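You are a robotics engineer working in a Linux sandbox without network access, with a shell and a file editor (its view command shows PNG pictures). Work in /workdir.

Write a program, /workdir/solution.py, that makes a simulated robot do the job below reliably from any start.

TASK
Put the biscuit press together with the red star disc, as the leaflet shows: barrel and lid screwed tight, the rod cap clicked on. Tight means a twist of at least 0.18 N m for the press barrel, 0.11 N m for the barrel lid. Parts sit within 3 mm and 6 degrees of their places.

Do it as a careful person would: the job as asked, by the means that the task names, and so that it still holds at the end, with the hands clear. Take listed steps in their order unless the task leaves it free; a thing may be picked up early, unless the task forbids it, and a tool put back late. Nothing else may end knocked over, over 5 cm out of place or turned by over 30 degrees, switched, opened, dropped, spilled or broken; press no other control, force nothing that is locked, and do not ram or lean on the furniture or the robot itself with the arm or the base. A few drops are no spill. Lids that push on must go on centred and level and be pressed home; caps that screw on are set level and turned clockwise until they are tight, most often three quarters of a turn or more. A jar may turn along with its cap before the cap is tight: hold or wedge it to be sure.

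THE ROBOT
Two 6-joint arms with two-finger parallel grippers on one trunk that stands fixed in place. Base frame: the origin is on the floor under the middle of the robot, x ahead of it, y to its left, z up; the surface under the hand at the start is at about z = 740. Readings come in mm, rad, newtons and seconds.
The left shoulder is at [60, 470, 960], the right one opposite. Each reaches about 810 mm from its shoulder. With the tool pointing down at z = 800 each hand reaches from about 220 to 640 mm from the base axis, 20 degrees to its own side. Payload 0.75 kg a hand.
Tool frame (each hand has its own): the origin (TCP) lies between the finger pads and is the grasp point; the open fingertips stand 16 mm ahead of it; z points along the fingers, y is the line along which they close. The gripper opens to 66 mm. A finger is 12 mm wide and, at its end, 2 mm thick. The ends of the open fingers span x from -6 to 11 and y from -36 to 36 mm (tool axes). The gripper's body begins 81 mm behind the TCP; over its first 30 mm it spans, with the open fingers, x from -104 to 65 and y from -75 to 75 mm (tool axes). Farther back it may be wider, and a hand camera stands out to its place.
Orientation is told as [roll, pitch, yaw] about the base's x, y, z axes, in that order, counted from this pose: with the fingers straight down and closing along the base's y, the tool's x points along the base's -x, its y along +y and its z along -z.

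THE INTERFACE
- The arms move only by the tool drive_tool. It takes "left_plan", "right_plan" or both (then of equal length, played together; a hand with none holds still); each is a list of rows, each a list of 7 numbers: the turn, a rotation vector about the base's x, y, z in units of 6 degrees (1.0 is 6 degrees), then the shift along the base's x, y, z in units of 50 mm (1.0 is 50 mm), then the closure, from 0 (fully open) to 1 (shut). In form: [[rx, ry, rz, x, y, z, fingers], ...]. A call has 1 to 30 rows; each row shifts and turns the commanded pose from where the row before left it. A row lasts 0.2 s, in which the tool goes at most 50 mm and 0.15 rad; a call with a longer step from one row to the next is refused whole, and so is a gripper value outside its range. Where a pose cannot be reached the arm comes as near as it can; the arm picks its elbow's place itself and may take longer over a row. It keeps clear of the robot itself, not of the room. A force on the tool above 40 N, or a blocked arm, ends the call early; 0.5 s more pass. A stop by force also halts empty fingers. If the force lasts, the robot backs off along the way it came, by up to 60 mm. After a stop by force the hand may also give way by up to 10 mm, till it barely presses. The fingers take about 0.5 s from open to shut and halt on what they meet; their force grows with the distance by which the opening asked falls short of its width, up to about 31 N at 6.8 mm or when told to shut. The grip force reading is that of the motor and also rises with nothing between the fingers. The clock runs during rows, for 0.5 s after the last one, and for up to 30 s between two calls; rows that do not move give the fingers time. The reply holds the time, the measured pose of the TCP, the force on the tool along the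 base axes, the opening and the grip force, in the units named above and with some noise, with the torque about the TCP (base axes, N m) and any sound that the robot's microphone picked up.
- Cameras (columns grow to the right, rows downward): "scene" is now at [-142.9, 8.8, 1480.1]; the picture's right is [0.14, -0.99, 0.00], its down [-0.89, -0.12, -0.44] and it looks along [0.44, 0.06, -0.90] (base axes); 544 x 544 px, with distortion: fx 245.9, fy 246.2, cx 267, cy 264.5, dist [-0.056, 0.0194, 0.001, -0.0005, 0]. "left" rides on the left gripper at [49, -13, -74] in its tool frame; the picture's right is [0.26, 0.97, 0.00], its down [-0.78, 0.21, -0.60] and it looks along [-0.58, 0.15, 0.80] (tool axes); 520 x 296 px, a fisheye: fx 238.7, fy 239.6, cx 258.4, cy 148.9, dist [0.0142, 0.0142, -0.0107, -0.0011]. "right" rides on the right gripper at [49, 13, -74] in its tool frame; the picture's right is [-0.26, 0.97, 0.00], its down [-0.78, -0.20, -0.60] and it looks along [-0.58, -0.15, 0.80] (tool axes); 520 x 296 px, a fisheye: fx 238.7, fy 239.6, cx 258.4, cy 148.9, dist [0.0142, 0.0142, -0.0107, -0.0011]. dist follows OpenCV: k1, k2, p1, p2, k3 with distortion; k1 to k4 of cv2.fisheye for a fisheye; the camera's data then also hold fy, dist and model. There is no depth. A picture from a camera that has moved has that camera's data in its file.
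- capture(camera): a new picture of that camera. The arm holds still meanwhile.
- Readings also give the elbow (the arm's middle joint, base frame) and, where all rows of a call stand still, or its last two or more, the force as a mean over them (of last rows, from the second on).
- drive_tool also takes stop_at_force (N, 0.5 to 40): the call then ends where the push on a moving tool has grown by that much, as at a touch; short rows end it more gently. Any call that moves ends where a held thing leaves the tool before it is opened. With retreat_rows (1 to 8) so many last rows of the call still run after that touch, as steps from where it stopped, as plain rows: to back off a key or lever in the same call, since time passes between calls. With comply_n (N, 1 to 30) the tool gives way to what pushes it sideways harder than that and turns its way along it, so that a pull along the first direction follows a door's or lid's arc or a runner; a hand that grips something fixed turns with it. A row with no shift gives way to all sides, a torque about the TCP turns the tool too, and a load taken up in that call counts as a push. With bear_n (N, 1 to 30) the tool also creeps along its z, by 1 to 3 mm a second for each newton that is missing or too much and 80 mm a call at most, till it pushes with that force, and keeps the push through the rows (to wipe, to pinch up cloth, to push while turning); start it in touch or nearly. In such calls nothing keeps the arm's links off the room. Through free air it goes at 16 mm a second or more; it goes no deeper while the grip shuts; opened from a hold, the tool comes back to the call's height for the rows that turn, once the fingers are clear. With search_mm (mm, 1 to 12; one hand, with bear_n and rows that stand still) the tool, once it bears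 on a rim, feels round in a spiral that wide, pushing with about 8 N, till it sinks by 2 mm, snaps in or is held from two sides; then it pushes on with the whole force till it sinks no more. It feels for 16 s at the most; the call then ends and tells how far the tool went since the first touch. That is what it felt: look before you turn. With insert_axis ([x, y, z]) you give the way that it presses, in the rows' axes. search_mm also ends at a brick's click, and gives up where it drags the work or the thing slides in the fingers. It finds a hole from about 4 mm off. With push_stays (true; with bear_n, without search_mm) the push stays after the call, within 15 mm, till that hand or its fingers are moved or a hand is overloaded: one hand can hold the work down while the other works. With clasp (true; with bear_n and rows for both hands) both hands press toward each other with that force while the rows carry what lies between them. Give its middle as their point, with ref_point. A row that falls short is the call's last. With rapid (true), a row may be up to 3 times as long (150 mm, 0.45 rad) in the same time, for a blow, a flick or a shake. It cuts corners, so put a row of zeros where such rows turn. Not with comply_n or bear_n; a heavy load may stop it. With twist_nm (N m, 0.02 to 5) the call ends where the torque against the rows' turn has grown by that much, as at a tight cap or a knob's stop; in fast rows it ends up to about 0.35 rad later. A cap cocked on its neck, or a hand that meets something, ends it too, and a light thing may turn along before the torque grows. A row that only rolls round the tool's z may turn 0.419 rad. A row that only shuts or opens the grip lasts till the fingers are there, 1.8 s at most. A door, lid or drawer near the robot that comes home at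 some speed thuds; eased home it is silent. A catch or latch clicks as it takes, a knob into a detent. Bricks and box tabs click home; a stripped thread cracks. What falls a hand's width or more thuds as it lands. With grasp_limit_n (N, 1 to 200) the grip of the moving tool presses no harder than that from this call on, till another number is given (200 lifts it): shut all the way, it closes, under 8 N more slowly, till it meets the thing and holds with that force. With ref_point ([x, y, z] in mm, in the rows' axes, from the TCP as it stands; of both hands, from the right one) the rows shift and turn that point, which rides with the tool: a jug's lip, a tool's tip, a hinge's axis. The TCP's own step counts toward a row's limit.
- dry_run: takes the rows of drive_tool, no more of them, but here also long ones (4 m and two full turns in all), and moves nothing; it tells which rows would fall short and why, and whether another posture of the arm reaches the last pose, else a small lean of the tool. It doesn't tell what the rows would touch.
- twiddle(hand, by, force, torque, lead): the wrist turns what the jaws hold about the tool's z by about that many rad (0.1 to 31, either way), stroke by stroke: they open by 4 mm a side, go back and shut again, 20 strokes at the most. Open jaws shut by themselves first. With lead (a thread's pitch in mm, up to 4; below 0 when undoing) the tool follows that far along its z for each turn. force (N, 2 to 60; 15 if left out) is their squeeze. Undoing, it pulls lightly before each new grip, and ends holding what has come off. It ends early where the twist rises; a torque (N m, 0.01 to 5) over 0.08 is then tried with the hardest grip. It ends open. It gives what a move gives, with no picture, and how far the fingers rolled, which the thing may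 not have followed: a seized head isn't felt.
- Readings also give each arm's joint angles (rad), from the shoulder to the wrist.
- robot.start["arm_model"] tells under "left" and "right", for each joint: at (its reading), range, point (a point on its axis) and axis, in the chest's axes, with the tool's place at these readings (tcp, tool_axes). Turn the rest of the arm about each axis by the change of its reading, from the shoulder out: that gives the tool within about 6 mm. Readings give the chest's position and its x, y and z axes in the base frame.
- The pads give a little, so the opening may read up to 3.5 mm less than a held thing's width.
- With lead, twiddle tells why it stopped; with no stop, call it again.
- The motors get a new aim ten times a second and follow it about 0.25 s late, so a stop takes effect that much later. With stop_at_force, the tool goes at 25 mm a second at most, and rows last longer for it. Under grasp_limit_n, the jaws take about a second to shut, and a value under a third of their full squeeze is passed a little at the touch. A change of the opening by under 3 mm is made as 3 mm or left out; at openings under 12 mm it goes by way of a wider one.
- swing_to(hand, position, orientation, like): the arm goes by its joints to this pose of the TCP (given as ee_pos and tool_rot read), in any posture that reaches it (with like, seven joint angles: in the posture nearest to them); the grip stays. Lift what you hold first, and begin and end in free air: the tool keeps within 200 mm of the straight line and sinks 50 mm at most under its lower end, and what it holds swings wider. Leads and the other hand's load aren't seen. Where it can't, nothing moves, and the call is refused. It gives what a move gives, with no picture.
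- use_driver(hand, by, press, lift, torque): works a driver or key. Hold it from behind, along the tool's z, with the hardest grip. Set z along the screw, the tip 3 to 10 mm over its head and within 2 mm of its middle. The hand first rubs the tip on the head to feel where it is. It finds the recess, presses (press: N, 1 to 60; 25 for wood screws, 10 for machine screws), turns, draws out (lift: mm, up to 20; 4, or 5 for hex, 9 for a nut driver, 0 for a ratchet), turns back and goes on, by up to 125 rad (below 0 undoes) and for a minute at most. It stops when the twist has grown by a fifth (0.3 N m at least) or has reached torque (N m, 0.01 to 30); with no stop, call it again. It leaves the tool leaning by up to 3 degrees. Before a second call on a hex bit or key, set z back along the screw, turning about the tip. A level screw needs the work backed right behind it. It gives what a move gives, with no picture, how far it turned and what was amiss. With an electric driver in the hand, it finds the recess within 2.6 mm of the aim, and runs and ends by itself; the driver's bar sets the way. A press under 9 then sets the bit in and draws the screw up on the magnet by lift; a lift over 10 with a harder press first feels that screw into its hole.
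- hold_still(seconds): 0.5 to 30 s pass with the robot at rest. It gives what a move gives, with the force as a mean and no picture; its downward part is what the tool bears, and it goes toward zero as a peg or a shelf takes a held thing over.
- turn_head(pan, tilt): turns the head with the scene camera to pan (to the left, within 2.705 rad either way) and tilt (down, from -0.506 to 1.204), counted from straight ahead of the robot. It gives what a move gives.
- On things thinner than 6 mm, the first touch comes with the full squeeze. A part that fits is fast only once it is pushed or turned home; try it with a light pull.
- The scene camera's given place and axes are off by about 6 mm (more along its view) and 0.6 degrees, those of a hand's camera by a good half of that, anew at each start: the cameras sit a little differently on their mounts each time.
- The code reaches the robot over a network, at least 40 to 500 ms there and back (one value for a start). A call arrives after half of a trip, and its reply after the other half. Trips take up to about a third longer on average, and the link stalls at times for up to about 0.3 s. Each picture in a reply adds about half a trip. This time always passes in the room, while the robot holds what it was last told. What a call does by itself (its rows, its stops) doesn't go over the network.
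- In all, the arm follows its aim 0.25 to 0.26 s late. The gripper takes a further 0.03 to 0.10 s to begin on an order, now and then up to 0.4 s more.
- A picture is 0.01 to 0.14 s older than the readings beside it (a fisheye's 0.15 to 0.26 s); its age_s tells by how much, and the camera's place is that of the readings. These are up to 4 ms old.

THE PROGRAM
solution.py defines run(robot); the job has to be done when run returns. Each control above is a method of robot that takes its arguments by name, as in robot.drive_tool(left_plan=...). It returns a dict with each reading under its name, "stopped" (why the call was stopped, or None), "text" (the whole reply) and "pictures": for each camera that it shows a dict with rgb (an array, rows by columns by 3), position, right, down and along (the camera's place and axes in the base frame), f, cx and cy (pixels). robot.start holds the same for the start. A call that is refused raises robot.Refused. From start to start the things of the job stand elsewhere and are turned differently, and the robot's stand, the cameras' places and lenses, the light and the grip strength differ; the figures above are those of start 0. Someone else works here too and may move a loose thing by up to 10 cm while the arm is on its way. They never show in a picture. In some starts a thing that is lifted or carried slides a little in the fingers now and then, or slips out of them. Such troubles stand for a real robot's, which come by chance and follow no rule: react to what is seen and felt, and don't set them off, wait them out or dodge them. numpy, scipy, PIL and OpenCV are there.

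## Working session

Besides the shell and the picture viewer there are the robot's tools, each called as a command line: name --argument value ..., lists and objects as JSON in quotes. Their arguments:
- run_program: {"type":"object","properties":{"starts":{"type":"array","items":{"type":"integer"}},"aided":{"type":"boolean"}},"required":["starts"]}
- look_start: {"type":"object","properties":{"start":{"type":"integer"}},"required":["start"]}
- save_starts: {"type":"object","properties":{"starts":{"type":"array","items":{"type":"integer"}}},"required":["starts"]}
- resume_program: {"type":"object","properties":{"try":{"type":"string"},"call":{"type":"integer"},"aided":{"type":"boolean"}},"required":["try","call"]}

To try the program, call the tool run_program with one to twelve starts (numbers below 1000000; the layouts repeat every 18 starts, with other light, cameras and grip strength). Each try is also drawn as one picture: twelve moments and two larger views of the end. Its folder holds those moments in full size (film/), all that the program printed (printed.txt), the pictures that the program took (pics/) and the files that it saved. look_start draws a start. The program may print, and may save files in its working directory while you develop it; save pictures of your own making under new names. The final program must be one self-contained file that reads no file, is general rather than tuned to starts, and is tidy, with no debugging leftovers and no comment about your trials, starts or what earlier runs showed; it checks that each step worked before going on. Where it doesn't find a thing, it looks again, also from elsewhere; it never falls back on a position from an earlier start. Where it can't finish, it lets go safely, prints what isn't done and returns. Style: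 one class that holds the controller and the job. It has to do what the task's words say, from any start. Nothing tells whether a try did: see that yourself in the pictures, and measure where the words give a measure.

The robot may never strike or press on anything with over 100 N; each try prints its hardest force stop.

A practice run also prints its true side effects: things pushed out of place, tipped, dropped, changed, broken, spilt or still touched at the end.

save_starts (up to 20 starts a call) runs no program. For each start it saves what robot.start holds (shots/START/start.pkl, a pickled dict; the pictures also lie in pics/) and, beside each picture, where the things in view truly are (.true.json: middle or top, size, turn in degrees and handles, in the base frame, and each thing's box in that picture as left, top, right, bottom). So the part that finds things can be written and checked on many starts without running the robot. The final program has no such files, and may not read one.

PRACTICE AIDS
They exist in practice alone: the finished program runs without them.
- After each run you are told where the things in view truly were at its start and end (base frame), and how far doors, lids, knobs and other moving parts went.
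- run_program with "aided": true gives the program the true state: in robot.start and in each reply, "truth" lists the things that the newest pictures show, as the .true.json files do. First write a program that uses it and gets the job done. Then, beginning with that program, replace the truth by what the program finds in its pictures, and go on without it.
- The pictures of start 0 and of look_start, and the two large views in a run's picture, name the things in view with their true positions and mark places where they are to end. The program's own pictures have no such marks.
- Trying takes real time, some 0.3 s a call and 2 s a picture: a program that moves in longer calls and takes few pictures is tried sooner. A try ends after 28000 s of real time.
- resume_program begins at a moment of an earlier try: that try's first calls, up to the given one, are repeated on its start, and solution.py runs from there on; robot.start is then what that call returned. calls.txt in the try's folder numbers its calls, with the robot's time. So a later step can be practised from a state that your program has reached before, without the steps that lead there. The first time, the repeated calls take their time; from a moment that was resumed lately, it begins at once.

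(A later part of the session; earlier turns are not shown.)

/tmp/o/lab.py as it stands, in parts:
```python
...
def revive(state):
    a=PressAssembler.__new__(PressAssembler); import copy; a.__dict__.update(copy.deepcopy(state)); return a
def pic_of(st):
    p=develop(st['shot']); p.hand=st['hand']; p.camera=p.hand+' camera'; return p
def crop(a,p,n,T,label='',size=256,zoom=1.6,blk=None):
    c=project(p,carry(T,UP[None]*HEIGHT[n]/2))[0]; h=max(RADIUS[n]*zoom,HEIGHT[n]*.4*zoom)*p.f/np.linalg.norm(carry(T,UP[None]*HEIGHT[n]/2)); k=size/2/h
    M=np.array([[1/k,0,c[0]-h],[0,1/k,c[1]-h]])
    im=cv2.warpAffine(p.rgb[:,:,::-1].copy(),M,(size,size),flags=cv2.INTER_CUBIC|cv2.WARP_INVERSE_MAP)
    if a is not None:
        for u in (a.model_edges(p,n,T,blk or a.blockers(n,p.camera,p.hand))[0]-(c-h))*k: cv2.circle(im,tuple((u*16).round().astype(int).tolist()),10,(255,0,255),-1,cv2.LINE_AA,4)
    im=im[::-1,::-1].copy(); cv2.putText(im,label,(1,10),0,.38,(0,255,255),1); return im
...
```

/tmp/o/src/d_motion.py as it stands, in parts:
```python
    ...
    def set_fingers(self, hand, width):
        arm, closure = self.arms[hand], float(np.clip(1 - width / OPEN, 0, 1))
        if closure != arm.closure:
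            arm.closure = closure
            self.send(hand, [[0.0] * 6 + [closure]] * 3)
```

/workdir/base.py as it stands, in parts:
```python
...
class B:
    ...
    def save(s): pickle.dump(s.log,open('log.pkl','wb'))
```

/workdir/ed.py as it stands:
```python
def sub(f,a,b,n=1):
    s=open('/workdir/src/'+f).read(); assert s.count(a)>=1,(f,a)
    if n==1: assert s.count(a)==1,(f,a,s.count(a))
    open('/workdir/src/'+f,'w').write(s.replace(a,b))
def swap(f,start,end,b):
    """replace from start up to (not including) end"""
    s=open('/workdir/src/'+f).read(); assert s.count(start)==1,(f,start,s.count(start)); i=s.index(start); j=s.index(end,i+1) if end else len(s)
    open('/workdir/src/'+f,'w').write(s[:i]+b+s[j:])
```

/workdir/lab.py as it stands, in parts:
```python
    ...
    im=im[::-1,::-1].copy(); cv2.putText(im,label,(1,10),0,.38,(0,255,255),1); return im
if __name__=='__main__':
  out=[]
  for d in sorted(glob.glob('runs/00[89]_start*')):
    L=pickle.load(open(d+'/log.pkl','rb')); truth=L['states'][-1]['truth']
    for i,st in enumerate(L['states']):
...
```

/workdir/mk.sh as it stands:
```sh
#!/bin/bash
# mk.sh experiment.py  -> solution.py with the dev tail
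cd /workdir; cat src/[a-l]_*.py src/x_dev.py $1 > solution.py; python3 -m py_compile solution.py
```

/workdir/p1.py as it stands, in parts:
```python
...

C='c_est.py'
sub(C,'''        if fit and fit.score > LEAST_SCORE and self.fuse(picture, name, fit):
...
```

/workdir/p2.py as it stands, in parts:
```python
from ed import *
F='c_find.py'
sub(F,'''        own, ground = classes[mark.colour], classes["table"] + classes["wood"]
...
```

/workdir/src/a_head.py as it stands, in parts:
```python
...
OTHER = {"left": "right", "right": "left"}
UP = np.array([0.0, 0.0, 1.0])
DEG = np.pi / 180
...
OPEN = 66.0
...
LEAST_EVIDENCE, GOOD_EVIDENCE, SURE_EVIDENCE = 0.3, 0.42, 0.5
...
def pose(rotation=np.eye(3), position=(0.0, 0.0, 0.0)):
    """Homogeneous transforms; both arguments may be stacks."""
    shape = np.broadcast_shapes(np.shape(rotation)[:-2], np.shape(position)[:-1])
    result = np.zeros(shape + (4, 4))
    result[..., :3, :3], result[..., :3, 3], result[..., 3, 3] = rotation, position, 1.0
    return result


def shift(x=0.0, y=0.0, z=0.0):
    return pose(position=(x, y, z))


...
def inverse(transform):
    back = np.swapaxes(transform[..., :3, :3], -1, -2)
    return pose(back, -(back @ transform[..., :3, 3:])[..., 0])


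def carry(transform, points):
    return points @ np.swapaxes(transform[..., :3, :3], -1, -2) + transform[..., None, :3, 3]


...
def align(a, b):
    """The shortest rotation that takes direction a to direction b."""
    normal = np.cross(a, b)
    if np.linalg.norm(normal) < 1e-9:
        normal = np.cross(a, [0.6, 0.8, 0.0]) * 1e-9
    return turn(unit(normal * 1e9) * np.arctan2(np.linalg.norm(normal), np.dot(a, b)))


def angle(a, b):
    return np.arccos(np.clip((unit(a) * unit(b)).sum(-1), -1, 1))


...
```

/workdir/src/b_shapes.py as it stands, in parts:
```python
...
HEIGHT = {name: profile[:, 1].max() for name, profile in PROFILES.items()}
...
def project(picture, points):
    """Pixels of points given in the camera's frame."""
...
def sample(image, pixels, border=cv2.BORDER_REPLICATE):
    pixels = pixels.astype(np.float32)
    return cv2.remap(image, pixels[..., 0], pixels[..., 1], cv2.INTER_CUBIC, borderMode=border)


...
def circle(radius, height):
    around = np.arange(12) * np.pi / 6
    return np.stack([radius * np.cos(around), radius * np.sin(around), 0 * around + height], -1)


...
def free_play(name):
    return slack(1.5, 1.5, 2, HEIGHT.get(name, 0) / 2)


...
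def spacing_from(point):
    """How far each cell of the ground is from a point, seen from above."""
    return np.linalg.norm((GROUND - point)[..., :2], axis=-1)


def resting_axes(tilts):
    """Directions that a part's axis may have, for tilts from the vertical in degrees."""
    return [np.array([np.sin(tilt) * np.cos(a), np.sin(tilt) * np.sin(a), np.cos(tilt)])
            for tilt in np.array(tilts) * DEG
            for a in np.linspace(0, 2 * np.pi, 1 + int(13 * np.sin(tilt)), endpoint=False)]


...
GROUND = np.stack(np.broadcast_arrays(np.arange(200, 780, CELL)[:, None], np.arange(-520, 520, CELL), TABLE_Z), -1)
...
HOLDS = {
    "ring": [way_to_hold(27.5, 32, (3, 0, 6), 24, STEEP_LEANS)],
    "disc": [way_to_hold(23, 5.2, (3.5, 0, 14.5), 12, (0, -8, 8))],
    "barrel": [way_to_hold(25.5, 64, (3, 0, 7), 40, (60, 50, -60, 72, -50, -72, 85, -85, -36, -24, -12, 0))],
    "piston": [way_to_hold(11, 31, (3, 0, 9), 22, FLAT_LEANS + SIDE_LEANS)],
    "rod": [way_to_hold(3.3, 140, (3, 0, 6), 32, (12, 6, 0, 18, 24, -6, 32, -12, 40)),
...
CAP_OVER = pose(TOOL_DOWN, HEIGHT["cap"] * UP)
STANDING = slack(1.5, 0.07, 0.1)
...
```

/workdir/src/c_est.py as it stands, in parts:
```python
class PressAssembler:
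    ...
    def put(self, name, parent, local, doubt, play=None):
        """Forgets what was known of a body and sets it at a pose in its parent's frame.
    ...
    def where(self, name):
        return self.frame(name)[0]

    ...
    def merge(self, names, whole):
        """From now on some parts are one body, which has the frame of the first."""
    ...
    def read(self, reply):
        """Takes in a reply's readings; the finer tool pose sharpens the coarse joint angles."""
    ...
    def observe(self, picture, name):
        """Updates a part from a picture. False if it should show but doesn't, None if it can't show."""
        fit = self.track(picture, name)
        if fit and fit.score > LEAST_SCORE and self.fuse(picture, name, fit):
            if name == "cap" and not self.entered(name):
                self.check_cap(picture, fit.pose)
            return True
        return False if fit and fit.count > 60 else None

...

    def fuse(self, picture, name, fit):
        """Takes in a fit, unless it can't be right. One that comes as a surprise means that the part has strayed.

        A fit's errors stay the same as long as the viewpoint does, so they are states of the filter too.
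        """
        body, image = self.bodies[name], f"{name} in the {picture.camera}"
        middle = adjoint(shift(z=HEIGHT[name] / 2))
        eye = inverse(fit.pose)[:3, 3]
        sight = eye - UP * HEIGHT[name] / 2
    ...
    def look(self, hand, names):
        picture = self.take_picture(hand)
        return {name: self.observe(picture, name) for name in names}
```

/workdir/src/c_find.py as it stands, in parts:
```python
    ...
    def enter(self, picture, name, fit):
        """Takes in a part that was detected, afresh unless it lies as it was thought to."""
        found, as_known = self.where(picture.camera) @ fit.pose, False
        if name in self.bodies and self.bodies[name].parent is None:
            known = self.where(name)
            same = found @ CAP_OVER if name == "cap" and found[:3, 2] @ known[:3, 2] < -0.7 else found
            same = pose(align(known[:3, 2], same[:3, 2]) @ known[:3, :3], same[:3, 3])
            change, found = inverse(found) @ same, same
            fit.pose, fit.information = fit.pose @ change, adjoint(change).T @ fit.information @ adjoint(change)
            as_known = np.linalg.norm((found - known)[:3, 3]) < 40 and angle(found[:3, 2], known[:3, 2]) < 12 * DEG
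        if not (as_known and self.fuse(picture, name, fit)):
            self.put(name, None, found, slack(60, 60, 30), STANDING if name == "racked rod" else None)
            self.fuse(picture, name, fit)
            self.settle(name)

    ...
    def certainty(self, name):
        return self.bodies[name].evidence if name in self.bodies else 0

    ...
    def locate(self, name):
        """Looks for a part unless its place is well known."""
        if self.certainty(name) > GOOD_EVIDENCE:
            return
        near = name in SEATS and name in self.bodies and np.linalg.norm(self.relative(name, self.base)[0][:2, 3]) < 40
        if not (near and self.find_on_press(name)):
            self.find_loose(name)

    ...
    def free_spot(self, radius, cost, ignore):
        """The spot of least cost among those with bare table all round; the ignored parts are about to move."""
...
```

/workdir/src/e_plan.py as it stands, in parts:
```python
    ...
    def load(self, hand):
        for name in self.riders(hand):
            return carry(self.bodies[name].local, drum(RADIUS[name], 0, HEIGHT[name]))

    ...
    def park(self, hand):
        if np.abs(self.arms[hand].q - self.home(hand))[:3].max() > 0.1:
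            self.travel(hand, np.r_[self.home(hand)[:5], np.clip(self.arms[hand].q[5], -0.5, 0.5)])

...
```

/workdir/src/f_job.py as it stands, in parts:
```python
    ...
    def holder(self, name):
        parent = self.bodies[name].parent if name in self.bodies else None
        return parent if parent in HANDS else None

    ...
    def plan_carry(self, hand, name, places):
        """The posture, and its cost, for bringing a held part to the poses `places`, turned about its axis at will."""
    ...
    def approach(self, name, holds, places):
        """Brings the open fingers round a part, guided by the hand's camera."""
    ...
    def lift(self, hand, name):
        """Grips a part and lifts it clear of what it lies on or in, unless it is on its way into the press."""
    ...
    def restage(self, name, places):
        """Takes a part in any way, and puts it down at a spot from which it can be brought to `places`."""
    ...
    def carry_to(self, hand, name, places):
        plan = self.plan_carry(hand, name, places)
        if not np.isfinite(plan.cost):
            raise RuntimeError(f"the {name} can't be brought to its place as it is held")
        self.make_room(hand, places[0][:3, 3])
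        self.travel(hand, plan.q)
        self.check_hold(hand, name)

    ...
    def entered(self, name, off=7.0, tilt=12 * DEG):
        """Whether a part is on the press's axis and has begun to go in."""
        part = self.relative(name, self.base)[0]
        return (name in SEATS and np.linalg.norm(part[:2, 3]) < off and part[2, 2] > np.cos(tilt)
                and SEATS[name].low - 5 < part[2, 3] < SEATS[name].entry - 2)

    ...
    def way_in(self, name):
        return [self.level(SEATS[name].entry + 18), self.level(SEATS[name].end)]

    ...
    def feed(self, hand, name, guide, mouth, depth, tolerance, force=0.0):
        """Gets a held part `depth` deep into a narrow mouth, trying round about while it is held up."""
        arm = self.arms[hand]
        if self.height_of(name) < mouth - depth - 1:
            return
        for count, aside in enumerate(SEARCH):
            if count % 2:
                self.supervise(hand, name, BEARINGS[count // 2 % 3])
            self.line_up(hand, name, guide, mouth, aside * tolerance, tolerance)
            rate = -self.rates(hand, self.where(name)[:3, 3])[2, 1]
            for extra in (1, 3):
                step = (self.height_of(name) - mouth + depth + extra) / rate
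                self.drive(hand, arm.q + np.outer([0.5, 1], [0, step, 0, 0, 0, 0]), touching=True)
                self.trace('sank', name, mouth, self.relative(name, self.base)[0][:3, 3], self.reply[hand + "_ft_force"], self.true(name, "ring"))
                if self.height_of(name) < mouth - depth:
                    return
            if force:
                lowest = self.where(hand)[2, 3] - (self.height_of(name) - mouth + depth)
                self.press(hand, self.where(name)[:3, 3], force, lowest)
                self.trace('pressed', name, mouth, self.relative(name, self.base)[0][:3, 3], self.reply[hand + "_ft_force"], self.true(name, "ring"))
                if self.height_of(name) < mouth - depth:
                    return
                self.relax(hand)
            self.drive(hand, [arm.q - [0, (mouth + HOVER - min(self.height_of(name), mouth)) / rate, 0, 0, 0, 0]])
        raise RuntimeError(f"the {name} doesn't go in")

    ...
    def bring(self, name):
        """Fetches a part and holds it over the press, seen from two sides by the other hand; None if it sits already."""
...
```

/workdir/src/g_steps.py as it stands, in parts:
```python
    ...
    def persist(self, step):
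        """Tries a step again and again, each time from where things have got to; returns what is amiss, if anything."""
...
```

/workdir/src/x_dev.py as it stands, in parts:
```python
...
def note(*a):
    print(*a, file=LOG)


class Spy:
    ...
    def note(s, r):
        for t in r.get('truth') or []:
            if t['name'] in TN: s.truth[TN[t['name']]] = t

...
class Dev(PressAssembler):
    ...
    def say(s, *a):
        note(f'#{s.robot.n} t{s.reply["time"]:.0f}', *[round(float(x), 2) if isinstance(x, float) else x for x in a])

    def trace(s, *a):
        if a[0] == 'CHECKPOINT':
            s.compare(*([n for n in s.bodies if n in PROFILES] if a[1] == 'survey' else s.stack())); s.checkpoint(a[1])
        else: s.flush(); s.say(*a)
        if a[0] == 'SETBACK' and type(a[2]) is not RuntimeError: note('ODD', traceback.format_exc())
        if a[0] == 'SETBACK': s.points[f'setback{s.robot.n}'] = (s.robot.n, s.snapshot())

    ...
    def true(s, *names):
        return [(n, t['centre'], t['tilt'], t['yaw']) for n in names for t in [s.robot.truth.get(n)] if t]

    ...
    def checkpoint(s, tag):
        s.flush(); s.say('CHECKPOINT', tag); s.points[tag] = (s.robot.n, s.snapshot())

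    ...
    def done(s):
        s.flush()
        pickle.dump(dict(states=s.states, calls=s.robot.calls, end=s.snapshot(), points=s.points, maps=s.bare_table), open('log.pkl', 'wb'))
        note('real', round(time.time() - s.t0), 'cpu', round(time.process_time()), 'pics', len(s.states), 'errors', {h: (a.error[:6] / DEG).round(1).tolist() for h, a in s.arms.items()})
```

```bash
cd /workdir && cut -c1-210 runs/030_start85/log.txt | head -150; ls runs/030_start85/pics | tail -5
```

```text
#514 t1163 FIND cap
#517 t1170 detected cap 0.36 [ 280.8 -284.5  756.5] tilt 89
#518 t1180 r cap 0.49/65 d0.0,0.0 s0 | leaflet 0.81/53 d0.0,0.0 s0
#522 t1198 r leaflet 0.66/42 d0.0,0.0 s0
#523 t1198 plan cap right cost 2.1 lean 90 h 8 w 40 [ 0.8  0.2  2.2 -0.1  0.8  1. ]
#525 t1207 cap end 0.05 0.57 3.7393255 1.960658 5.4212074
#526 t1214 r cap 0.45/124 d3.9,5.7 s3
#527 t1214 cap end 0.04 0.67 3.877613 2.242731 3.50589
#530 t1219 r cap 0.42/157 d2.7,1.9 s2
#531 t1219 cap end 0.03 0.9 1.6856337 1.3405371 2.0824947
#531 t1219 grip cap at [-0.7  0.   1.2] axis [57.3 -0.1  0.4]
#532 t1221    width 18.6 29.5
#533 t1224 r cap 0.35/181 d0.7,1.0 s0
#534 t1224 cap end 0.04 0.9 5.2226157 3.620666 4.917944
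#534 t1224 r cap 0.48/114 d1.9,0.3 s1
#542 t1250 l closed press 0.45/176 d2.8,0.3 s1 | plunger 0.40/350 d1.3,0.5 s3
#542 t1250 cap end 1.0 0.34 66.31316 47.9646 74.33293
#546 t1262 l closed press 0.62/128 d1.5,0.0 s0 | plunger 0.49/320 d0.8,0.5 s1
#546 t1262 cap end 1.0 0.46 52.568016 32.786953 80.88646
#547 t1262 r plunger 0.61/242 d1.8,0.5 s2
#547 t1262 cap end 1.0 -1.2 6.4474635 1.5005063 5.180588
#547 t1262 miss [ 0.   1.1 14.7] 1.04
#552 t1270 l closed press 0.65/121 d1.0,0.0 s0 | plunger 0.44/247 d0.4,0.3 s1
#552 t1270 cap end 1.0 0.69 34.901848 48.59194 81.29912
#553 t1270 r plunger 0.39/452 d1.5,0.2 s13
#553 t1270 cap end 1.0 -1.15 7.857831 0.512726 6.159134
#553 t1270 miss [-0.3 -0.2  0. ] 0.67
#554 t1273 sank cap 200 [  0.8  -0.5 202.6] [-1.4, -3.0, 6.8] [('cap', [302.0, -9.0, 949.0], 180, 82.0), ('ring', [302.0, -10.0, 760.0], 0, 76.0)]
#555 t1275 sank cap 200 [  1.3  -0.6 202.5] [-0.6, -2.0, 11.0] [('cap', [302.0, -9.0, 949.0], 179, 82.0), ('ring', [302.0, -10.0, 760.0], 0, 76.0)]
#559 t1284 l closed press 0.64/137 d1.0,0.1 s0 | plunger 0.34/289 d0.6,0.2 s0
#559 t1284 cap end 1.0 0.61 41.494465 13.470623 36.058216
#560 t1284 r plunger 0.42/415 d0.7,0.5 s3
#560 t1284 cap end 1.0 -1.17 5.7913384 1.5867265 4.3026667
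#560 t1284 miss [ 1.4 -1.4  2.1] 1.14
#563 t1289 l closed press 0.62/124 d1.3,0.1 s2 | plunger 0.35/283 d0.7,0.4 s10 | cap! 0.26/84 d0.8,1.7 s0
#564 t1289 r plunger 0.36/452 d0.9,0.4 s15
#564 t1289 cap end 1.0 -1.18 6.3745804 0.68458664 7.2382355
#564 t1289 miss [ 0.3  0.8 -0.1] 0.65
#566 t1294 sank cap 200 [  0.5   0.1 202.7] [-1.0, -0.4, 7.6] [('cap', [302.0, -10.0, 949.0], 179, 83.0), ('ring', [302.0, -10.0, 760.0], 0, 76.0)]
#567 t1295 sank cap 200 [ -0.   -0.7 202.7] [-0.8, -2.0, 7.1] [('cap', [303.0, -11.0, 949.0], 179, 82.0), ('ring', [302.0, -10.0, 760.0], 0, 76.0)]
#569 t1297 l closed press 0.64/116 d1.3,0.1 s1 | plunger 0.36/325 d0.4,0.3 s5
#569 t1297 cap end 1.0 0.58 47.68613 19.729986 39.164337
#570 t1297 r plunger 0.49/352 d0.5,0.4 s4
#570 t1297 cap end 1.0 -1.2 6.9586887 1.0395763 5.796879
#570 t1297 miss [-0.7 -1.7  6.1] 1.89
#572 t1299 l closed press 0.62/115 d1.1,0.1 s1 | plunger 0.32/278 d0.3,0.3 s1
#572 t1299 cap end 1.0 0.69 38.15364 20.330465 35.952183
#573 t1299 r plunger 0.40/449 d0.3,0.3 s4
#573 t1299 cap end 1.0 -1.17 7.332655 1.0227882 5.7647185
#573 t1299 miss [-0.4 -0.4  0.2] 0.24
#575 t1303 sank cap 200 [  0.2   0.4 202.7] [-0.1, -0.6, 8.2] [('cap', [301.0, -10.0, 949.0], 179, 82.0), ('ring', [302.0, -10.0, 760.0], 0, 76.0)]
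#576 t1305 sank cap 200 [  0.7   0.7 202.7] [-1.0, -1.3, 9.6] [('cap', [301.0, -10.0, 949.0], 179, 82.0), ('ring', [302.0, -10.0, 760.0], 0, 76.0)]
#580 t1312 l closed press 0.47/114 d2.3,0.2 s0 | plunger 0.41/294 d2.2,0.3 s1
#580 t1312 cap end 1.0 0.62 60.696228 30.931602 62.954346
#581 t1312 r plunger 0.43/420 d0.5,0.4 s1
#581 t1312 cap end 1.0 -1.18 6.078316 0.8775841 6.9091845
#581 t1312 miss [0.8 2.2 1.7] 0.68
#587 t1322 l closed press 0.49/103 d1.0,0.1 s3 | plunger 0.41/278 d1.2,0.6 s22
#587 t1322 cap end 1.0 0.73 50.59764 29.332249 57.032547
#588 t1322 r plunger 0.38/459 d1.3,0.3 s30
#588 t1322 cap end 1.0 -1.15 6.0899563 1.3765138 5.921811
#588 t1322 miss [ 0.3  0.3 -0.4] 0.26
#589 t1324 sank cap 200 [  0.8  -0.6 202.5] [-0.6, -1.1, 6.7] [('cap', [303.0, -10.0, 949.0], 180, 82.0), ('ring', [302.0, -10.0, 760.0], 0, 76.0)]
#590 t1326 sank cap 200 [  1.   -1.1 202.4] [-0.9, -2.5, 11.3] [('cap', [303.0, -9.0, 949.0], 180, 82.0), ('ring', [302.0, -10.0, 760.0], 0, 76.0)]
#592 t1327 l closed press 0.48/102 d1.2,0.1 s1 | plunger 0.43/277 d1.4,0.2 s9
#592 t1327 cap end 1.0 0.73 43.77685 23.1135 55.360924
#593 t1327 r plunger 0.41/415 d0.4,0.4 s14
#593 t1327 cap end 1.0 -1.18 7.4542704 1.566677 6.451931
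#593 t1327 miss [-0.8 -3.2  1.2] 0.27
#597 t1333 l closed press 0.47/100 d1.5,0.1 s1 | plunger 0.41/275 d1.6,0.3 s0
#597 t1333 cap end 1.0 0.75 46.791557 21.896952 54.515488
#598 t1333 r plunger 0.39/454 d0.5,0.2 s2
#598 t1333 cap end 1.0 -1.16 6.522751 0.7564685 5.871339
#598 t1333 miss [-0.2 -0.1  0. ] 0.3
#599 t1335 sank cap 200 [  0.5   0.7 202.5] [-0.4, -1.4, 7.0] [('cap', [301.0, -10.0, 949.0], 180, 81.0), ('ring', [302.0, -10.0, 760.0], 0, 76.0)]
#600 t1337 sank cap 200 [  0.9   0.2 202.3] [-1.3, -0.8, 9.0] [('cap', [301.0, -9.0, 949.0], 180, 81.0), ('ring', [302.0, -10.0, 760.0], 0, 76.0)]
#605 t1349 l closed press 0.65/114 d1.8,0.2 s1 | plunger 0.45/253 d0.4,0.2 s0
#605 t1349 cap end 1.0 0.68 32.20654 49.830563 80.6949
#606 t1349 r plunger 0.43/420 d0.3,0.4 s4
#606 t1349 cap end 1.0 -1.18 4.75 0.59089977 4.5611258
#606 t1349 miss [ 1.9 -0.7  1.5] 0.29
#609 t1353 l closed press 0.67/117 d1.0,0.1 s0 | plunger 0.45/250 d0.3,0.2 s3
#609 t1353 cap end 1.0 0.69 36.400375 57.59245 89.526184
#610 t1353 r plunger 0.39/446 d0.3,0.9 s12
#610 t1353 cap end 1.0 -1.16 4.7701893 0.47625616 3.3368864
#610 t1353 miss [0.1 0.2 0.2] 0.25
#611 t1356 sank cap 200 [ -0.   -0.3 202.8] [-1.2, -1.4, 9.0] [('cap', [302.0, -10.0, 949.0], 179, 77.0), ('ring', [302.0, -10.0, 760.0], 0, 76.0)]
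#612 t1358 sank cap 200 [  0.4  -0.3 202.8] [-1.3, -0.3, 8.0] [('cap', [302.0, -10.0, 949.0], 179, 78.0), ('ring', [302.0, -10.0, 760.0], 0, 76.0)]
#614 t1359 l closed press 0.66/118 d0.9,0.0 s0 | plunger 0.44/257 d0.2,0.4 s1
#614 t1359 cap end 1.0 0.67 34.08078 49.092907 86.550674
#615 t1359 r plunger 0.39/407 d0.6,0.5 s12
#615 t1359 cap end 1.0 -1.18 5.316401 0.12424051 3.6176562
#615 t1359 miss [-1.9 -0.5  1.6] 0.59
#617 t1362 l closed press 0.65/117 d1.0,0.0 s0 | plunger 0.44/241 d0.2,0.2 s0
#617 t1362 cap end 1.0 0.7 34.65784 49.29827 83.87651
#618 t1362 r plunger 0.39/457 d0.3,0.3 s2
#618 t1362 cap end 1.0 -1.14 6.111624 0.95897555 4.7717896
#618 t1362 miss [-0.5  0.1 -0.1] 0.11
#621 t1367 sank cap 200 [  1.   -1.1 202.7] [0.3, -2.0, 5.9] [('cap', [302.0, -9.0, 949.0], 179, 80.0), ('ring', [302.0, -10.0, 760.0], 0, 76.0)]
#622 t1369 sank cap 200 [  1.3  -1.3 202.6] [-1.1, -2.2, 8.7] [('cap', [303.0, -9.0, 949.0], 179, 80.0), ('ring', [302.0, -10.0, 760.0], 0, 76.0)]
#625 t1377 l closed press 0.60/137 d1.4,0.2 s0 | plunger 0.33/293 d1.0,0.3 s1
#625 t1377 cap end 1.0 0.61 38.785675 16.55721 35.41435
#626 t1377 r plunger 0.42/406 d0.4,0.2 s1
#626 t1377 cap end 1.0 -1.2 5.9976444 0.7584779 4.9592514
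#626 t1377 miss [ 1.1 -2.5  2.3] 0.77
#630 t1383 l closed press 0.62/132 d0.9,0.1 s0 | plunger 0.36/279 d1.1,0.6 s15
#630 t1383 cap end 1.0 0.68 40.834732 21.5099 41.29218
#631 t1383 r plunger 0.37/452 d0.8,0.8 s19
#631 t1383 cap end 1.0 -1.18 5.825902 1.2341775 7.674981
#631 t1383 miss [ 0.9 -0.3  0.2] 0.15
#634 t1389 sank cap 200 [ -0.3   1.  202.8] [-0.1, -1.7, 8.0] [('cap', [301.0, -11.0, 949.0], 179, 75.0), ('ring', [302.0, -10.0, 760.0], 0, 76.0)]
#635 t1391 sank cap 200 [ -0.1   1.4 202.9] [-1.6, -1.3, 8.3] [('cap', [300.0, -11.0, 949.0], 179, 75.0), ('ring', [302.0, -10.0, 760.0], 0, 76.0)]
#637 t1393 l closed press 0.62/123 d0.9,0.1 s1 | plunger 0.38/301 d0.8,0.3 s7
#637 t1393 cap end 1.0 0.65 46.31147 22.992186 42.387974
#638 t1393 r plunger 0.40/429 d0.6,0.7 s10
#638 t1393 cap end 1.0 -1.2 5.002884 0.38263762 6.3476357
#638 t1393 miss [-1.   2.3  0.4] 0.51
#642 t1398 l closed press 0.61/120 d0.7,0.0 s0 | plunger 0.33/277 d0.6,0.4 s15
#642 t1398 cap end 1.0 0.69 39.791573 20.050995 36.71611
#643 t1398 r plunger 0.36/458 d0.8,0.7 s8
#643 t1398 cap end 1.0 -1.18 5.9228888 1.860388 6.3188114
#643 t1398 miss [-0.1 -0.2  0. ] 0.27
#644 t1401 sank cap 200 [ -0.3  -1.5 202.9] [-1.6, -1.7, 7.0] [('cap', [303.0, -10.0, 949.0], 180, 76.0), ('ring', [302.0, -10.0, 760.0], 0, 76.0)]
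#645 t1403 sank cap 200 [  0.   -1.4 203. ] [-0.8, -1.9, 7.8] [('cap', [303.0, -10.0, 949.0], 180, 76.0), ('ring', [302.0, -10.0, 760.0], 0, 76.0)]
#646 t1404 SETBACK fit_cap the cap doesn't go in
#650 t1417 l closed press 0.47/161 d1.9,0.3 s0 | plunger 0.43/347 d1.5,0.3 s1
#650 t1417 cap end 1.0 0.36 78.71224 54.841797 75.64353
#654 t1428 l closed press 0.64/128 d1.4,0.0 s0 | plunger 0.51/327 d0.5,0.2 s1
#654 t1428 cap end 1.0 0.46 60.62957 38.875706 85.39798
#655 t1428 r plunger 0.63/236 d0.7,0.3 s6
#655 t1428 cap end 1.0 -1.2 6.3442516 0.6227449 4.021567
#655 t1428 miss [-0.4 -0.1 15.2] 0.2
#661 t1438 l closed press 0.67/124 d0.8,0.0 s0 | plunger 0.46/257 d0.2,0.3 s2
#661 t1438 cap end 1.0 0.67 41.351807 53.86224 84.68187
#662 t1438 r plunger 0.43/433 d0.3,0.3 s1
#662 t1438 cap end 1.0 -1.18 6.9623256 0.32392487 5.610323
#662 t1438 miss [ 0.2 -0.4  0.4] 1.22
#663 t1440 sank cap 200 [  0.6  -0.5 202.4] [-1.5, -2.2, 7.5] [('cap', [302.0, -10.0, 949.0], 179, 83.0), ('ring', [302.0, -10.0, 760.0], 0, 76.0)]
#664 t1442 sank cap 200 [  1.   -0.6 202.4] [-1.3, -1.2, 8.1] [('cap', [302.0, -9.0, 949.0], 180, 83.0), ('ring', [302.0, -10.0, 760.0], 0, 76.0)]
#667 t1450 l closed press 0.60/143 d1.3,0.2 s0 | plunger 0.35/297 d0.4,0.3 s0
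#667 t1450 cap end 1.0 0.62 52.169716 22.0121 41.72944
#668 t1450 r plunger 0.45/401 d0.6,0.2 s3
#668 t1450 cap end 1.0 -1.19 8.477851 0.9588823 6.9658904
#668 t1450 miss [ 1.1 -0.6  2.7] 0.95
#671 t1457 sank cap 200 [  0.1  -0.3 202.6] [-2.0, -1.3, 8.9] [('cap', [302.0, -10.0, 949.0], 180, 83.0), ('ring', [302.0, -10.0, 760.0], 0, 76.0)]
#672 t1458 sank cap 200 [  0.5  -0.3 202.6] [-1.2, -2.0, 8.8] [('cap', [301.0, -9.0, 949.0], 180, 83.0), ('ring', [302.0, -10.0, 760.0], 0, 76.0)]
#674 t1460 l closed press 0.58/135 d0.6,0.1 s0 | plunger 0.34/287 d0.4,0.4 s5
#674 t1460 cap end 1.0 0.7 44.114517 17.448671 36.36009
#675 t1460 r plunger 0.42/427 d0.9,0.2 s5
#675 t1460 cap end 1.0 -1.18 7.7778335 1.2758455 7.8755083
830_right.png
831_left.json
831_left.png
832_right.json
832_right.png
```

```bash
cd /workdir && ls runs/030_start85/pics | grep png | head -30 | tr '\n' ' '; ls -la runs/030_start85; grep -nE "SETBACK|CHECK|snap|confirm|RESTAGE" runs/030_start85/log.txt | cut -c1-200; tail -40 runs/030_start85/log.txt | cut -c1-200
```

```text
567_left.png 570_right.png 573_right.png 577_right.png 579_right.png 581_right.png 585_right.png 588_right.png 597_left.png 601_left.png 602_right.png 607_left.png 608_right.png 614_left.png 615_right.png 618_left.png 619_right.png 624_left.png 625_right.png 627_left.png 628_right.png 635_left.png 636_right.png 643_left.png 644_right.png 648_left.png 649_right.png 653_left.png 654_right.png 661_left.png total 1812
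drwxr-xr-x  4 agent agent    4096 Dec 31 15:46 .
drwxr-xr-x 82 agent agent    4096 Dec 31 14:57 ..
-rw-r--r--  1 agent agent   17390 Jan  1  1970 calls.txt
drwxr-xr-x  2 agent agent    4096 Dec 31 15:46 film
-rw-r--r--  1 agent agent 1193651 Jan  1  1970 film.png
-rw-r--r--  1 agent agent  484768 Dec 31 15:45 log.pkl
-rw-r--r--  1 agent agent   15146 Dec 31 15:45 log.txt
drwxr-xr-x  2 agent agent    4096 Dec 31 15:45 pics
-rw-r--r--  1 agent agent     693 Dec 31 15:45 printed.txt
-rw-r--r--  1 agent agent  112435 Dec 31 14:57 solution.py
125:#646 t1404 SETBACK fit_cap the cap doesn't go in
180:#710 t1515 SETBACK fit_cap the cap is the other way up
195:#734 t1572 snap_on 10 3.7 [-0.8, -1.9, 13.4] [('cap', [302.0, -10.0, 941.0], 0, 114.0), ('ring', [302.0, -10.0, 760.0], 0, 76.0)]
196:#735 t1574 snap_on 15 3.5 [0.9, -1.8, 16.7] [('cap', [302.0, -10.0, 941.0], 0, 114.0), ('ring', [302.0, -10.0, 760.0], 0, 76.0)]
197:#736 t1575 snap_on 20 3.1 [-0.4, -2.5, 22.7] [('cap', [303.0, -10.0, 941.0], 1, 114.0), ('ring', [302.0, -10.0, 760.0], 0, 76.0)]
201:#742 t1581 confirm cap 192 [ -0.3  -0.1 193. ] 0.3
206:#765 t1626 snap_on 12 6.2 [1.3, 2.4, 14.6] [('cap', [302.0, -10.0, 940.0], 3, 115.0), ('ring', [302.0, -10.0, 760.0], 0, 76.0)]
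207:  #766 SOUND heard: snap
208:#766 t1627 snap_on 18 5.4 [0.4, -1.9, 18.2] [('cap', [302.0, -10.0, 939.0], 0, 114.0), ('ring', [302.0, -10.0, 760.0], 0, 76.0)]
212:#772 t1633 confirm cap 192 [  0.1   0.1 191.4] 0.36
214:#772 t1633 CHECKPOINT fit_cap
#708 t1512 r plunger 0.41/423 d1.5,0.7 s30
#708 t1512 cap end 1.0 -1.18 6.3399606 0.26903614 4.754675
#708 t1512 miss [2.  1.6 1.2] 0.65
#710 t1515 l closed press 0.69/99 d0.9,0.1 s2 | plunger 0.48/252 d0.3,0.4 s2
#710 t1515 cap end 1.0 0.72 34.44868 60.774696 88.5833
#710 t1515 SETBACK fit_cap the cap is the other way up
#720 t1546 l closed press 0.57/204 d1.8,0.0 s0 | plunger 0.50/304 d1.2,0.2 s1
#720 t1546 cap end 1.0 -0.02 139.40141 112.14104 129.51123
#724 t1558 l closed press 0.62/112 d0.9,0.1 s0 | plunger 0.45/323 d0.9,0.3 s1
#724 t1558 cap end 1.0 0.52 80.61482 68.90117 76.59582
#725 t1558 r closed press 0.44/159 d0.7,0.0 s0 | plunger 0.44/186 d0.8,0.4 s1
#725 t1558 cap end 1.0 0.99 56.687714 52.57085 53.831787
#725 t1558 miss [-0.5 -0.8 17. ] 0.23
#728 t1563 l closed press 0.60/113 d0.8,0.1 s0 | plunger 0.48/281 d0.5,0.2 s1
#728 t1563 cap end 1.0 0.75 82.73108 75.04432 81.293945
#729 t1563 r closed press 0.50/194 d0.7,0.1 s0 | plunger 0.36/105 d0.5,0.1 s1
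#729 t1563 cap end 1.0 0.99 52.49367 51.444885 53.939953
#729 t1563 miss [-0.5 -0.   0.7] 0.51
#732 t1569 sank cap 200 [ -0.2   0.3 194.5] [-2.1, -1.9, 2.7] [('cap', [301.0, -10.0, 942.0], 1, 114.0), ('ring', [302.0, -10.0, 760.0], 0, 76.0)]
#733 t1570 lowered cap 191 0 [  0.6  -1.  194.3] [-3.6, -2.8, 4.5] [('cap', [302.0, -10.0, 942.0], 0, 114.0), ('ring', [302.0, -10.0, 760.0], 0, 76.0)]
#734 t1572 snap_on 10 3.7 [-0.8, -1.9, 13.4] [('cap', [302.0, -10.0, 941.0], 0, 114.0), ('ring', [302.0, -10.0, 760.0], 0, 76.0)]
#735 t1574 snap_on 15 3.5 [0.9, -1.8, 16.7] [('cap', [302.0, -10.0, 941.0], 0, 114.0), ('ring', [302.0, -10.0, 760.0], 0, 76.0)]
#736 t1575 snap_on 20 3.1 [-0.4, -2.5, 22.7] [('cap', [303.0, -10.0, 941.0], 1, 114.0), ('ring', [302.0, -10.0, 760.0], 0, 76.0)]
#740 t1581 l closed press 0.63/108 d1.5,0.1 s1 | cap 0.54/140 d0.0,0.0 s0
#741 t1581 l closed press 0.63/108 d1.6,0.1 s1 | cap 0.55/141 d0.7,0.5 s1 | plunger 0.45/262 d1.0,0.3 s9
#742 t1581 r closed press 0.65/435 d1.7,0.3 s1 | cap 0.50/129 d2.1,0.9 s1 | plunger 0.47/205 d0.9,0.2 s1
#742 t1581 confirm cap 192 [ -0.3  -0.1 193. ] 0.3
#742 t1581 plan cap right cost 1.3 lean 0 h 23 w 40 [ 1.1  0.6  0.8 -0.   1.7  2.7]
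#750 t1603 r closed press 0.48/208 d1.5,0.2 s0 | cap 0.44/101 d1.0,2.0 s0
#753 t1607 r closed press 0.50/252 d0.8,0.3 s0 | cap 0.48/139 d1.4,1.0 s0
#765 t1626 r closed press 0.50/255 d0.5,0.1 s0 | cap 0.41/132 d0.6,0.4 s1
#765 t1626 snap_on 12 6.2 [1.3, 2.4, 14.6] [('cap', [302.0, -10.0, 940.0], 3, 115.0), ('ring', [302.0, -10.0, 760.0], 0, 76.0)]
  #766 SOUND heard: snap
#766 t1627 snap_on 18 5.4 [0.4, -1.9, 18.2] [('cap', [302.0, -10.0, 939.0], 0, 114.0), ('ring', [302.0, -10.0, 760.0], 0, 76.0)]
#770 t1633 r closed press 0.44/251 d0.4,0.2 s0 | cap 0.43/103 d0.0,0.0 s0
#771 t1633 l closed press 0.50/279 d4.7,0.4 s1 | plunger 0.37/62 d0.4,0.1 s0
#772 t1633 r closed press 0.43/251 d0.4,0.1 s2 | cap 0.45/101 d1.2,1.5 s1 | plunger 0.43/230 d0.6,0.4 s1
#772 t1633 confirm cap 192 [  0.1   0.1 191.4] 0.36
#772 t1633 None
#772 t1633 CHECKPOINT fit_cap
```

```bash
cd /workdir && python3 - <<'E'
from PIL import Image
import numpy as np
ims=[]
for n in ['597_left','601_left','607_left','614_left','624_left','661_left']:
    im=Image.open(f'runs/030_start85/pics/{n}.png').convert('RGB').rotate(180)
    w,h=im.size
    ims.append(np.array(im.crop((w//2-75,h//2-110,w//2+75,h//2+40)).resize((450,450),Image.BICUBIC)))
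Image.fromarray(np.vstack([np.hstack(ims[:3]),np.hstack(ims[3:])])).save('v/m.png')
E
```

```text
(no output)
```

View /workdir/v/m.png

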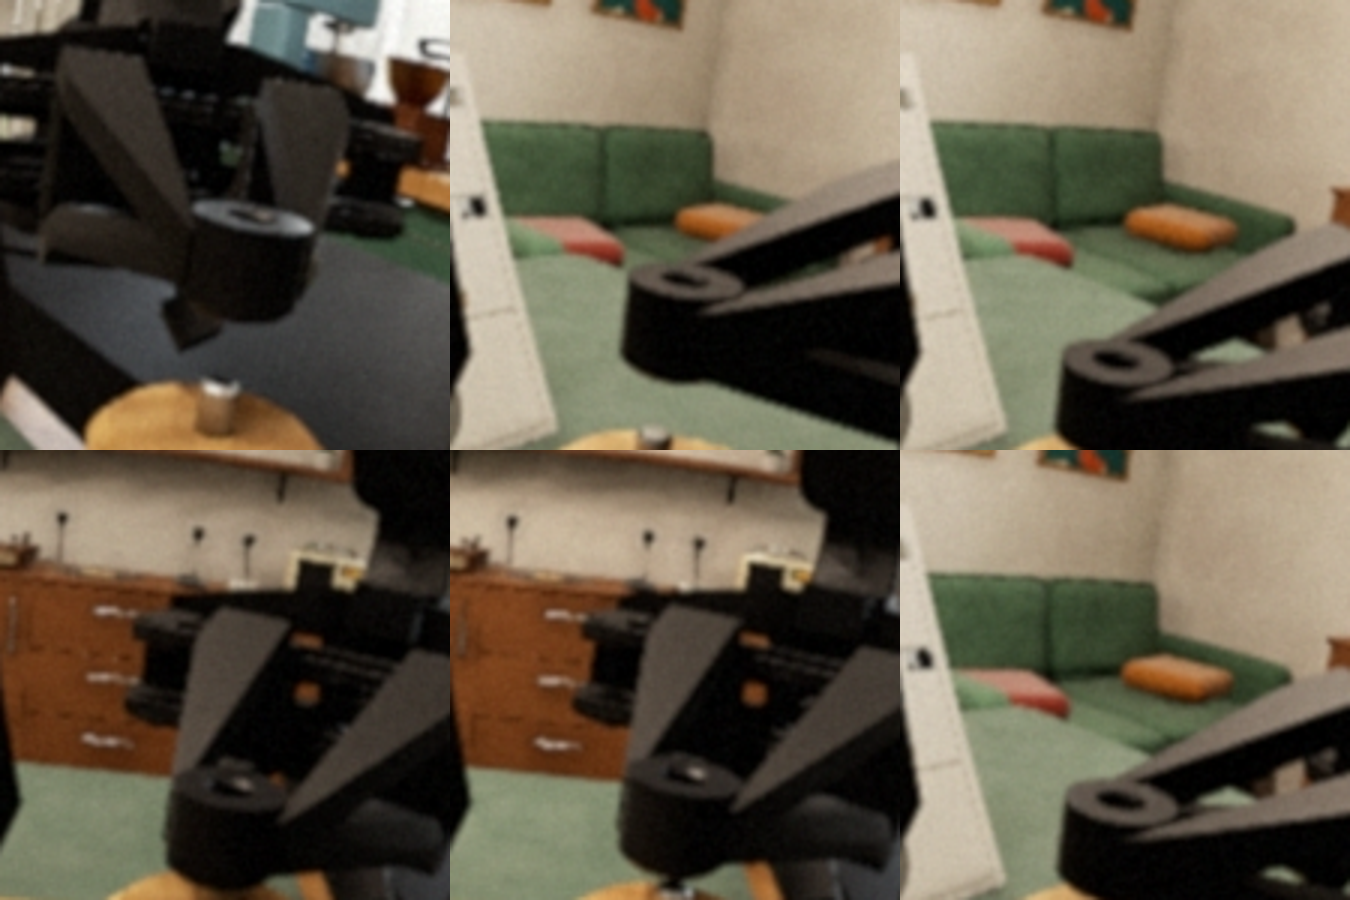

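```bash
cd /workdir && cat > p3.py <<'E'
from ed import *
C='c_est.py'
swap(C,'            if name == "cap" and not self.entered','    def fuse(self','''            if name == "cap" and not self.entered(name) and self.shows_hole(picture, fit.pose):
                self.turn_cap_over()
            return True
        return False if fit and fit.count > 60 else None

    def shows_hole(self, picture, seen):
        """Whether the cap's hole shows in what is taken for its top, which has to face up to the light."""
        top = seen @ shift(z=HEIGHT["cap"])
        eye = inverse(top)[:3, 3]
        pixels = project(picture, carry(top, np.array([circle(1.5, 0), circle(6.3, 0)])))
        middle, rim = sample(picture.smooth.mean(2), pixels)
        self.trace('cap top', self.where("cap")[2, 2], eye[2] * picture.f / (eye @ eye), np.percentile(middle, 30), rim.min(), np.median(rim))
        return (self.where("cap")[2, 2] > 0.8 and eye[2] * picture.f > 0.4 * eye @ eye and rim.min() > 12
                and np.percentile(middle, 30) < min(0.9 * rim.min(), 0.65 * np.median(rim)))

    def turn_cap_over(self):
        """The cap's outline doesn't tell its ends apart, and they have turned out to be mixed up."""
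        cap = self.bodies["cap"]
        self.put("cap", cap.parent, cap.local @ CAP_OVER, free_play("cap"))
        self.bodies["cap"].evidence = SURE_EVIDENCE
        raise RuntimeError("the cap is the wrong way up")

''')
sub('f_job.py','''        raise RuntimeError(f"the {name} doesn't go in")''','''        if name == "cap":
            self.turn_cap_over()
        raise RuntimeError(f"the {name} doesn't go in")''')
sub('c_find.py','''            same = found @ CAP_OVER if''','''            same = found @ CAP_OVER if''')
E
python3 p3.py; cat > t10.py <<'E'
exec(open('lab.py').read().split("if __name__")[0])
rows=[]
for d in sorted(glob.glob('runs/0[12][089]_start*')):
    try: L=pickle.load(open(d+'/log.pkl','rb'))
    except Exception: continue
    for st in L['states']:
        for n,r,f,_ in st.get('fits',[]):
            if n=='cap' and r and st['n']>40:
                p=pic_of(st); a=revive(st['state']); got=[]
                a.trace=lambda *x: got.append(x[1:])
                a.put('cap',p.camera,f.pose,free_play('cap'))
                h=a.shows_hole(p,f.pose); rise,px,m,lo,med=got[0]
                if rise>.8 and px>.4 and lo>12: rows.append((max(m/(.9*lo),m/(.65*med)),d[5:],st['n'],h,px,m,lo,med))
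rows.sort(); print(len(rows))
for r in rows[:6]: print(r)
E
python3 t10.py
```

```text
96
(np.float32(1.4133887), '019_start61', 550, np.False_, np.float64(1.4531686715170902), np.float32(34.907444), np.float32(33.45629), np.float32(37.996456))
(np.float32(1.4296435), '020_start74', 520, np.False_, np.float64(1.3271593373927701), np.float32(12.999325), np.float32(12.668184), np.float32(13.988776))
(np.float32(1.4378953), '019_start61', 593, np.False_, np.float64(1.998943820079997), np.float32(19.17178), np.float32(15.427808), np.float32(20.512651))
(np.float32(1.460222), '020_start86', 590, np.False_, np.float64(1.7365360260642755), np.float32(35.004272), np.float32(31.900484), np.float32(36.87982))
(np.float32(1.4646598), '019_start57', 464, np.False_, np.float64(1.7793668739851998), np.float32(37.931602), np.float32(31.982763), np.float32(39.84291))
(np.float32(1.4655586), '019_start61', 588, np.False_, np.float64(1.6097383162361223), np.float32(40.83105), np.float32(39.9173), np.float32(42.862156))
```

```bash
cd /workdir && cat > e9.py <<'E'


class Dropper(Dev):
    def drop(s, name, tilt):
        hand = s.holder(name); arm = s.arms[hand]
        cost = np.abs(spacing_from(arm.shoulder) - 430) + 3 * np.maximum(380 - GROUND[..., 0], 0) + 3 * np.maximum(130 - spacing_from(s.middle(s.base)), 0)
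        spot = s.free_spot(75, cost, [name])
        for height in range(30, 330, 20):
            ways = [[pose(align(UP, axis), spot + height * UP) @ shift(z=-HEIGHT[name] / 2)] for axis in resting_axes([tilt])]
            costs = [s.plan_carry(hand, name, w).cost for w in ways]
            if np.isfinite(min(costs)): break
        else:
            s.say('NO DROP'); return
        s.carry_to(hand, name, ways[int(np.argmin(costs))])
        s.say('DROP', name, tilt, height, spot)
        s.set_fingers(hand, OPEN); s.robot.hold_still(seconds=2); s.set_fingers(hand, 0)

    def fetch(s):
        name = s.part
        if name == "rod" and "rod" not in s.bodies:
            s.locate("racked rod")
            hand = s.approach("racked rod", HOLDS["rod"][:1], s.way_in("rod"))
            s.put("socket", None, s.where("racked rod"), STANDING)
            s.merge(["racked rod"], "rod")
            s.lift(hand, "rod")
        hand = s.bring(name)
        for side in (OTHER[hand], hand): s.look(side, [name])
        s.say('FETCHED', name, s.middle(name), s.true(name))
        s.park(OTHER[hand])

    def stow(s):
        if s.holder(s.part): s.restage(s.part, s.way_in(s.part))

    def find_loose(s, name):
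        try: super().find_loose(name)
        finally: s.say('   lies', s.true(name), name in s.bodies and (s.middle(name), round(angle(s.where(name)[:3, 2], UP) / DEG), round(s.certainty(name), 2)))


def run(robot):
    global ATTEMPTS
    ATTEMPTS = 4
    a = Dropper(robot)
    try:
        a.persist(a.survey); a.persist(a.place_press); a.checkpoint('survey')
        for name, tilts in PLAN:
            a.part = name
            if a.persist(a.fetch): continue
            for tilt in tilts:
                try: a.drop(name, tilt)
                except RuntimeError as e: a.say('DROP FAILED', e)
                a.checkpoint(f'{name}{tilt}')
                if a.persist(a.fetch):
                    a.say('GAVE UP', name); break
            a.persist(a.stow)
    except Exception:
        note(traceback.format_exc()); print('CRASH')
    a.done()


PLAN = [('rod', (90,)), ('lid', (90, 165)), ('piston', (90, 160)), ('cap', (90, 165)), ('grip', (90,))]
E
./mk.sh e9.py
```

```text
(no output)
```

run_program --starts '[90,95]' --aided true

```text
start 90: the program ran to its end; ended at 1929 s after 590 calls; force stops 0; side effects: none; picture: runs/031_start90/film.png
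truly, at the start (base frame, mm): biscuit press foot ring middle [360.0, 102.0, 760.0], turned -166.0 degrees; red star disc middle [290.0, 290.0, 760.0], turned -90.0 degrees; piston middle [470.0, 222.0, 765.0], turned -105.0 degrees; plunger rod middle [405.0, -205.0, 827.0], turned -90.0 degrees; wooden palm grip middle [277.0, -72.0, 760.0], turned -72.0 degrees; press barrel middle [424.0, 386.0, 773.0], turned -26.0 degrees; barrel lid middle [427.0, -48.0, 758.0], turned -13.0 degrees; rod cap middle [361.0, -84.0, 756.0], turned -23.0 degrees; parts board middle [350.0, -150.0, 759.0], turned -90.0 degrees; yellow round disc middle [290.0, 225.0, 760.0], turned -90.0 degrees; parts board middle [350.0, 290.0, 748.0], turned -90.0 degrees; blue flower disc middle [290.0, 355.0, 760.0], turned -90.0 degrees; leaflet middle [610.0, 70.0, 873.0], turned -90.0 degrees
truly, at the end (base frame, mm): biscuit press foot ring middle [305.0, 30.0, 760.0], turned 120.0 degrees; red star disc middle [290.0, 290.0, 760.0], turned -90.0 degrees; plunger rod middle [432.0, -373.0, 745.0], turned -90.0 degrees; wooden palm grip middle [434.0, 468.0, 761.0], turned -65.0 degrees; press barrel middle [424.0, 386.0, 773.0], turned -27.0 degrees; barrel lid middle [447.0, -439.0, 767.0], turned -12.0 degrees; rod cap middle [407.0, -309.0, 750.0], turned 90.0 degrees; blue flower disc middle [290.0, 355.0, 760.0], turned -90.0 degrees; parts board middle [350.0, 290.0, 748.0], turned -90.0 degrees; yellow round disc middle [290.0, 225.0, 760.0], turned -90.0 degrees; parts board middle [350.0, -150.0, 759.0], turned -90.0 degrees; leaflet middle [610.0, 70.0, 873.0], turned -90.0 degrees

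start 95: the program ran to its end; ended at 1934 s after 642 calls; force stops 0; side effects: none; picture: runs/031_start95/film.png
truly, at the start (base frame, mm): biscuit press foot ring middle [434.0, 28.0, 760.0], turned -135.0 degrees; red star disc middle [390.0, 240.0, 760.0], turned -90.0 degrees; piston middle [495.0, 195.0, 767.0], turned -90.0 degrees; plunger rod middle [505.0, -255.0, 827.0], turned -90.0 degrees; wooden palm grip middle [442.0, -240.0, 760.0], turned 10.0 degrees; press barrel middle [523.0, 311.0, 773.0], turned 73.0 degrees; barrel lid middle [534.0, -126.0, 758.0], turned 95.0 degrees; rod cap middle [370.0, -242.0, 756.0], turned -122.0 degrees; yellow round disc middle [390.0, 175.0, 760.0], turned -90.0 degrees; parts board middle [450.0, -200.0, 759.0], turned -90.0 degrees; parts board middle [450.0, 240.0, 748.0], turned -90.0 degrees; blue flower disc middle [390.0, 305.0, 760.0], turned -90.0 degrees; leaflet middle [699.0, -27.0, 873.0], turned -90.0 degrees
truly, at the end (base frame, mm): biscuit press foot ring middle [315.0, 0.0, 760.0], turned 176.0 degrees; red star disc middle [386.0, 244.0, 760.0], turned -91.0 degrees; piston middle [442.0, 417.0, 757.0], turned 30.0 degrees; plunger rod middle [437.0, -415.0, 745.0], turned 90.0 degrees; wooden palm grip middle [448.0, 477.0, 752.0], turned -85.0 degrees; press barrel middle [519.0, 312.0, 773.0], turned 89.0 degrees; barrel lid middle [425.0, -355.0, 768.0], turned -65.0 degrees; rod cap middle [574.0, -405.0, 748.0], turned -45.0 degrees; blue flower disc middle [387.0, 309.0, 760.0], turned -91.0 degrees; parts board middle [445.0, 244.0, 748.0], turned -91.0 degrees; yellow round disc middle [384.0, 179.0, 760.0], turned -91.0 degrees; parts board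 middle [450.0, -200.0, 759.0], turned -90.0 degrees
```

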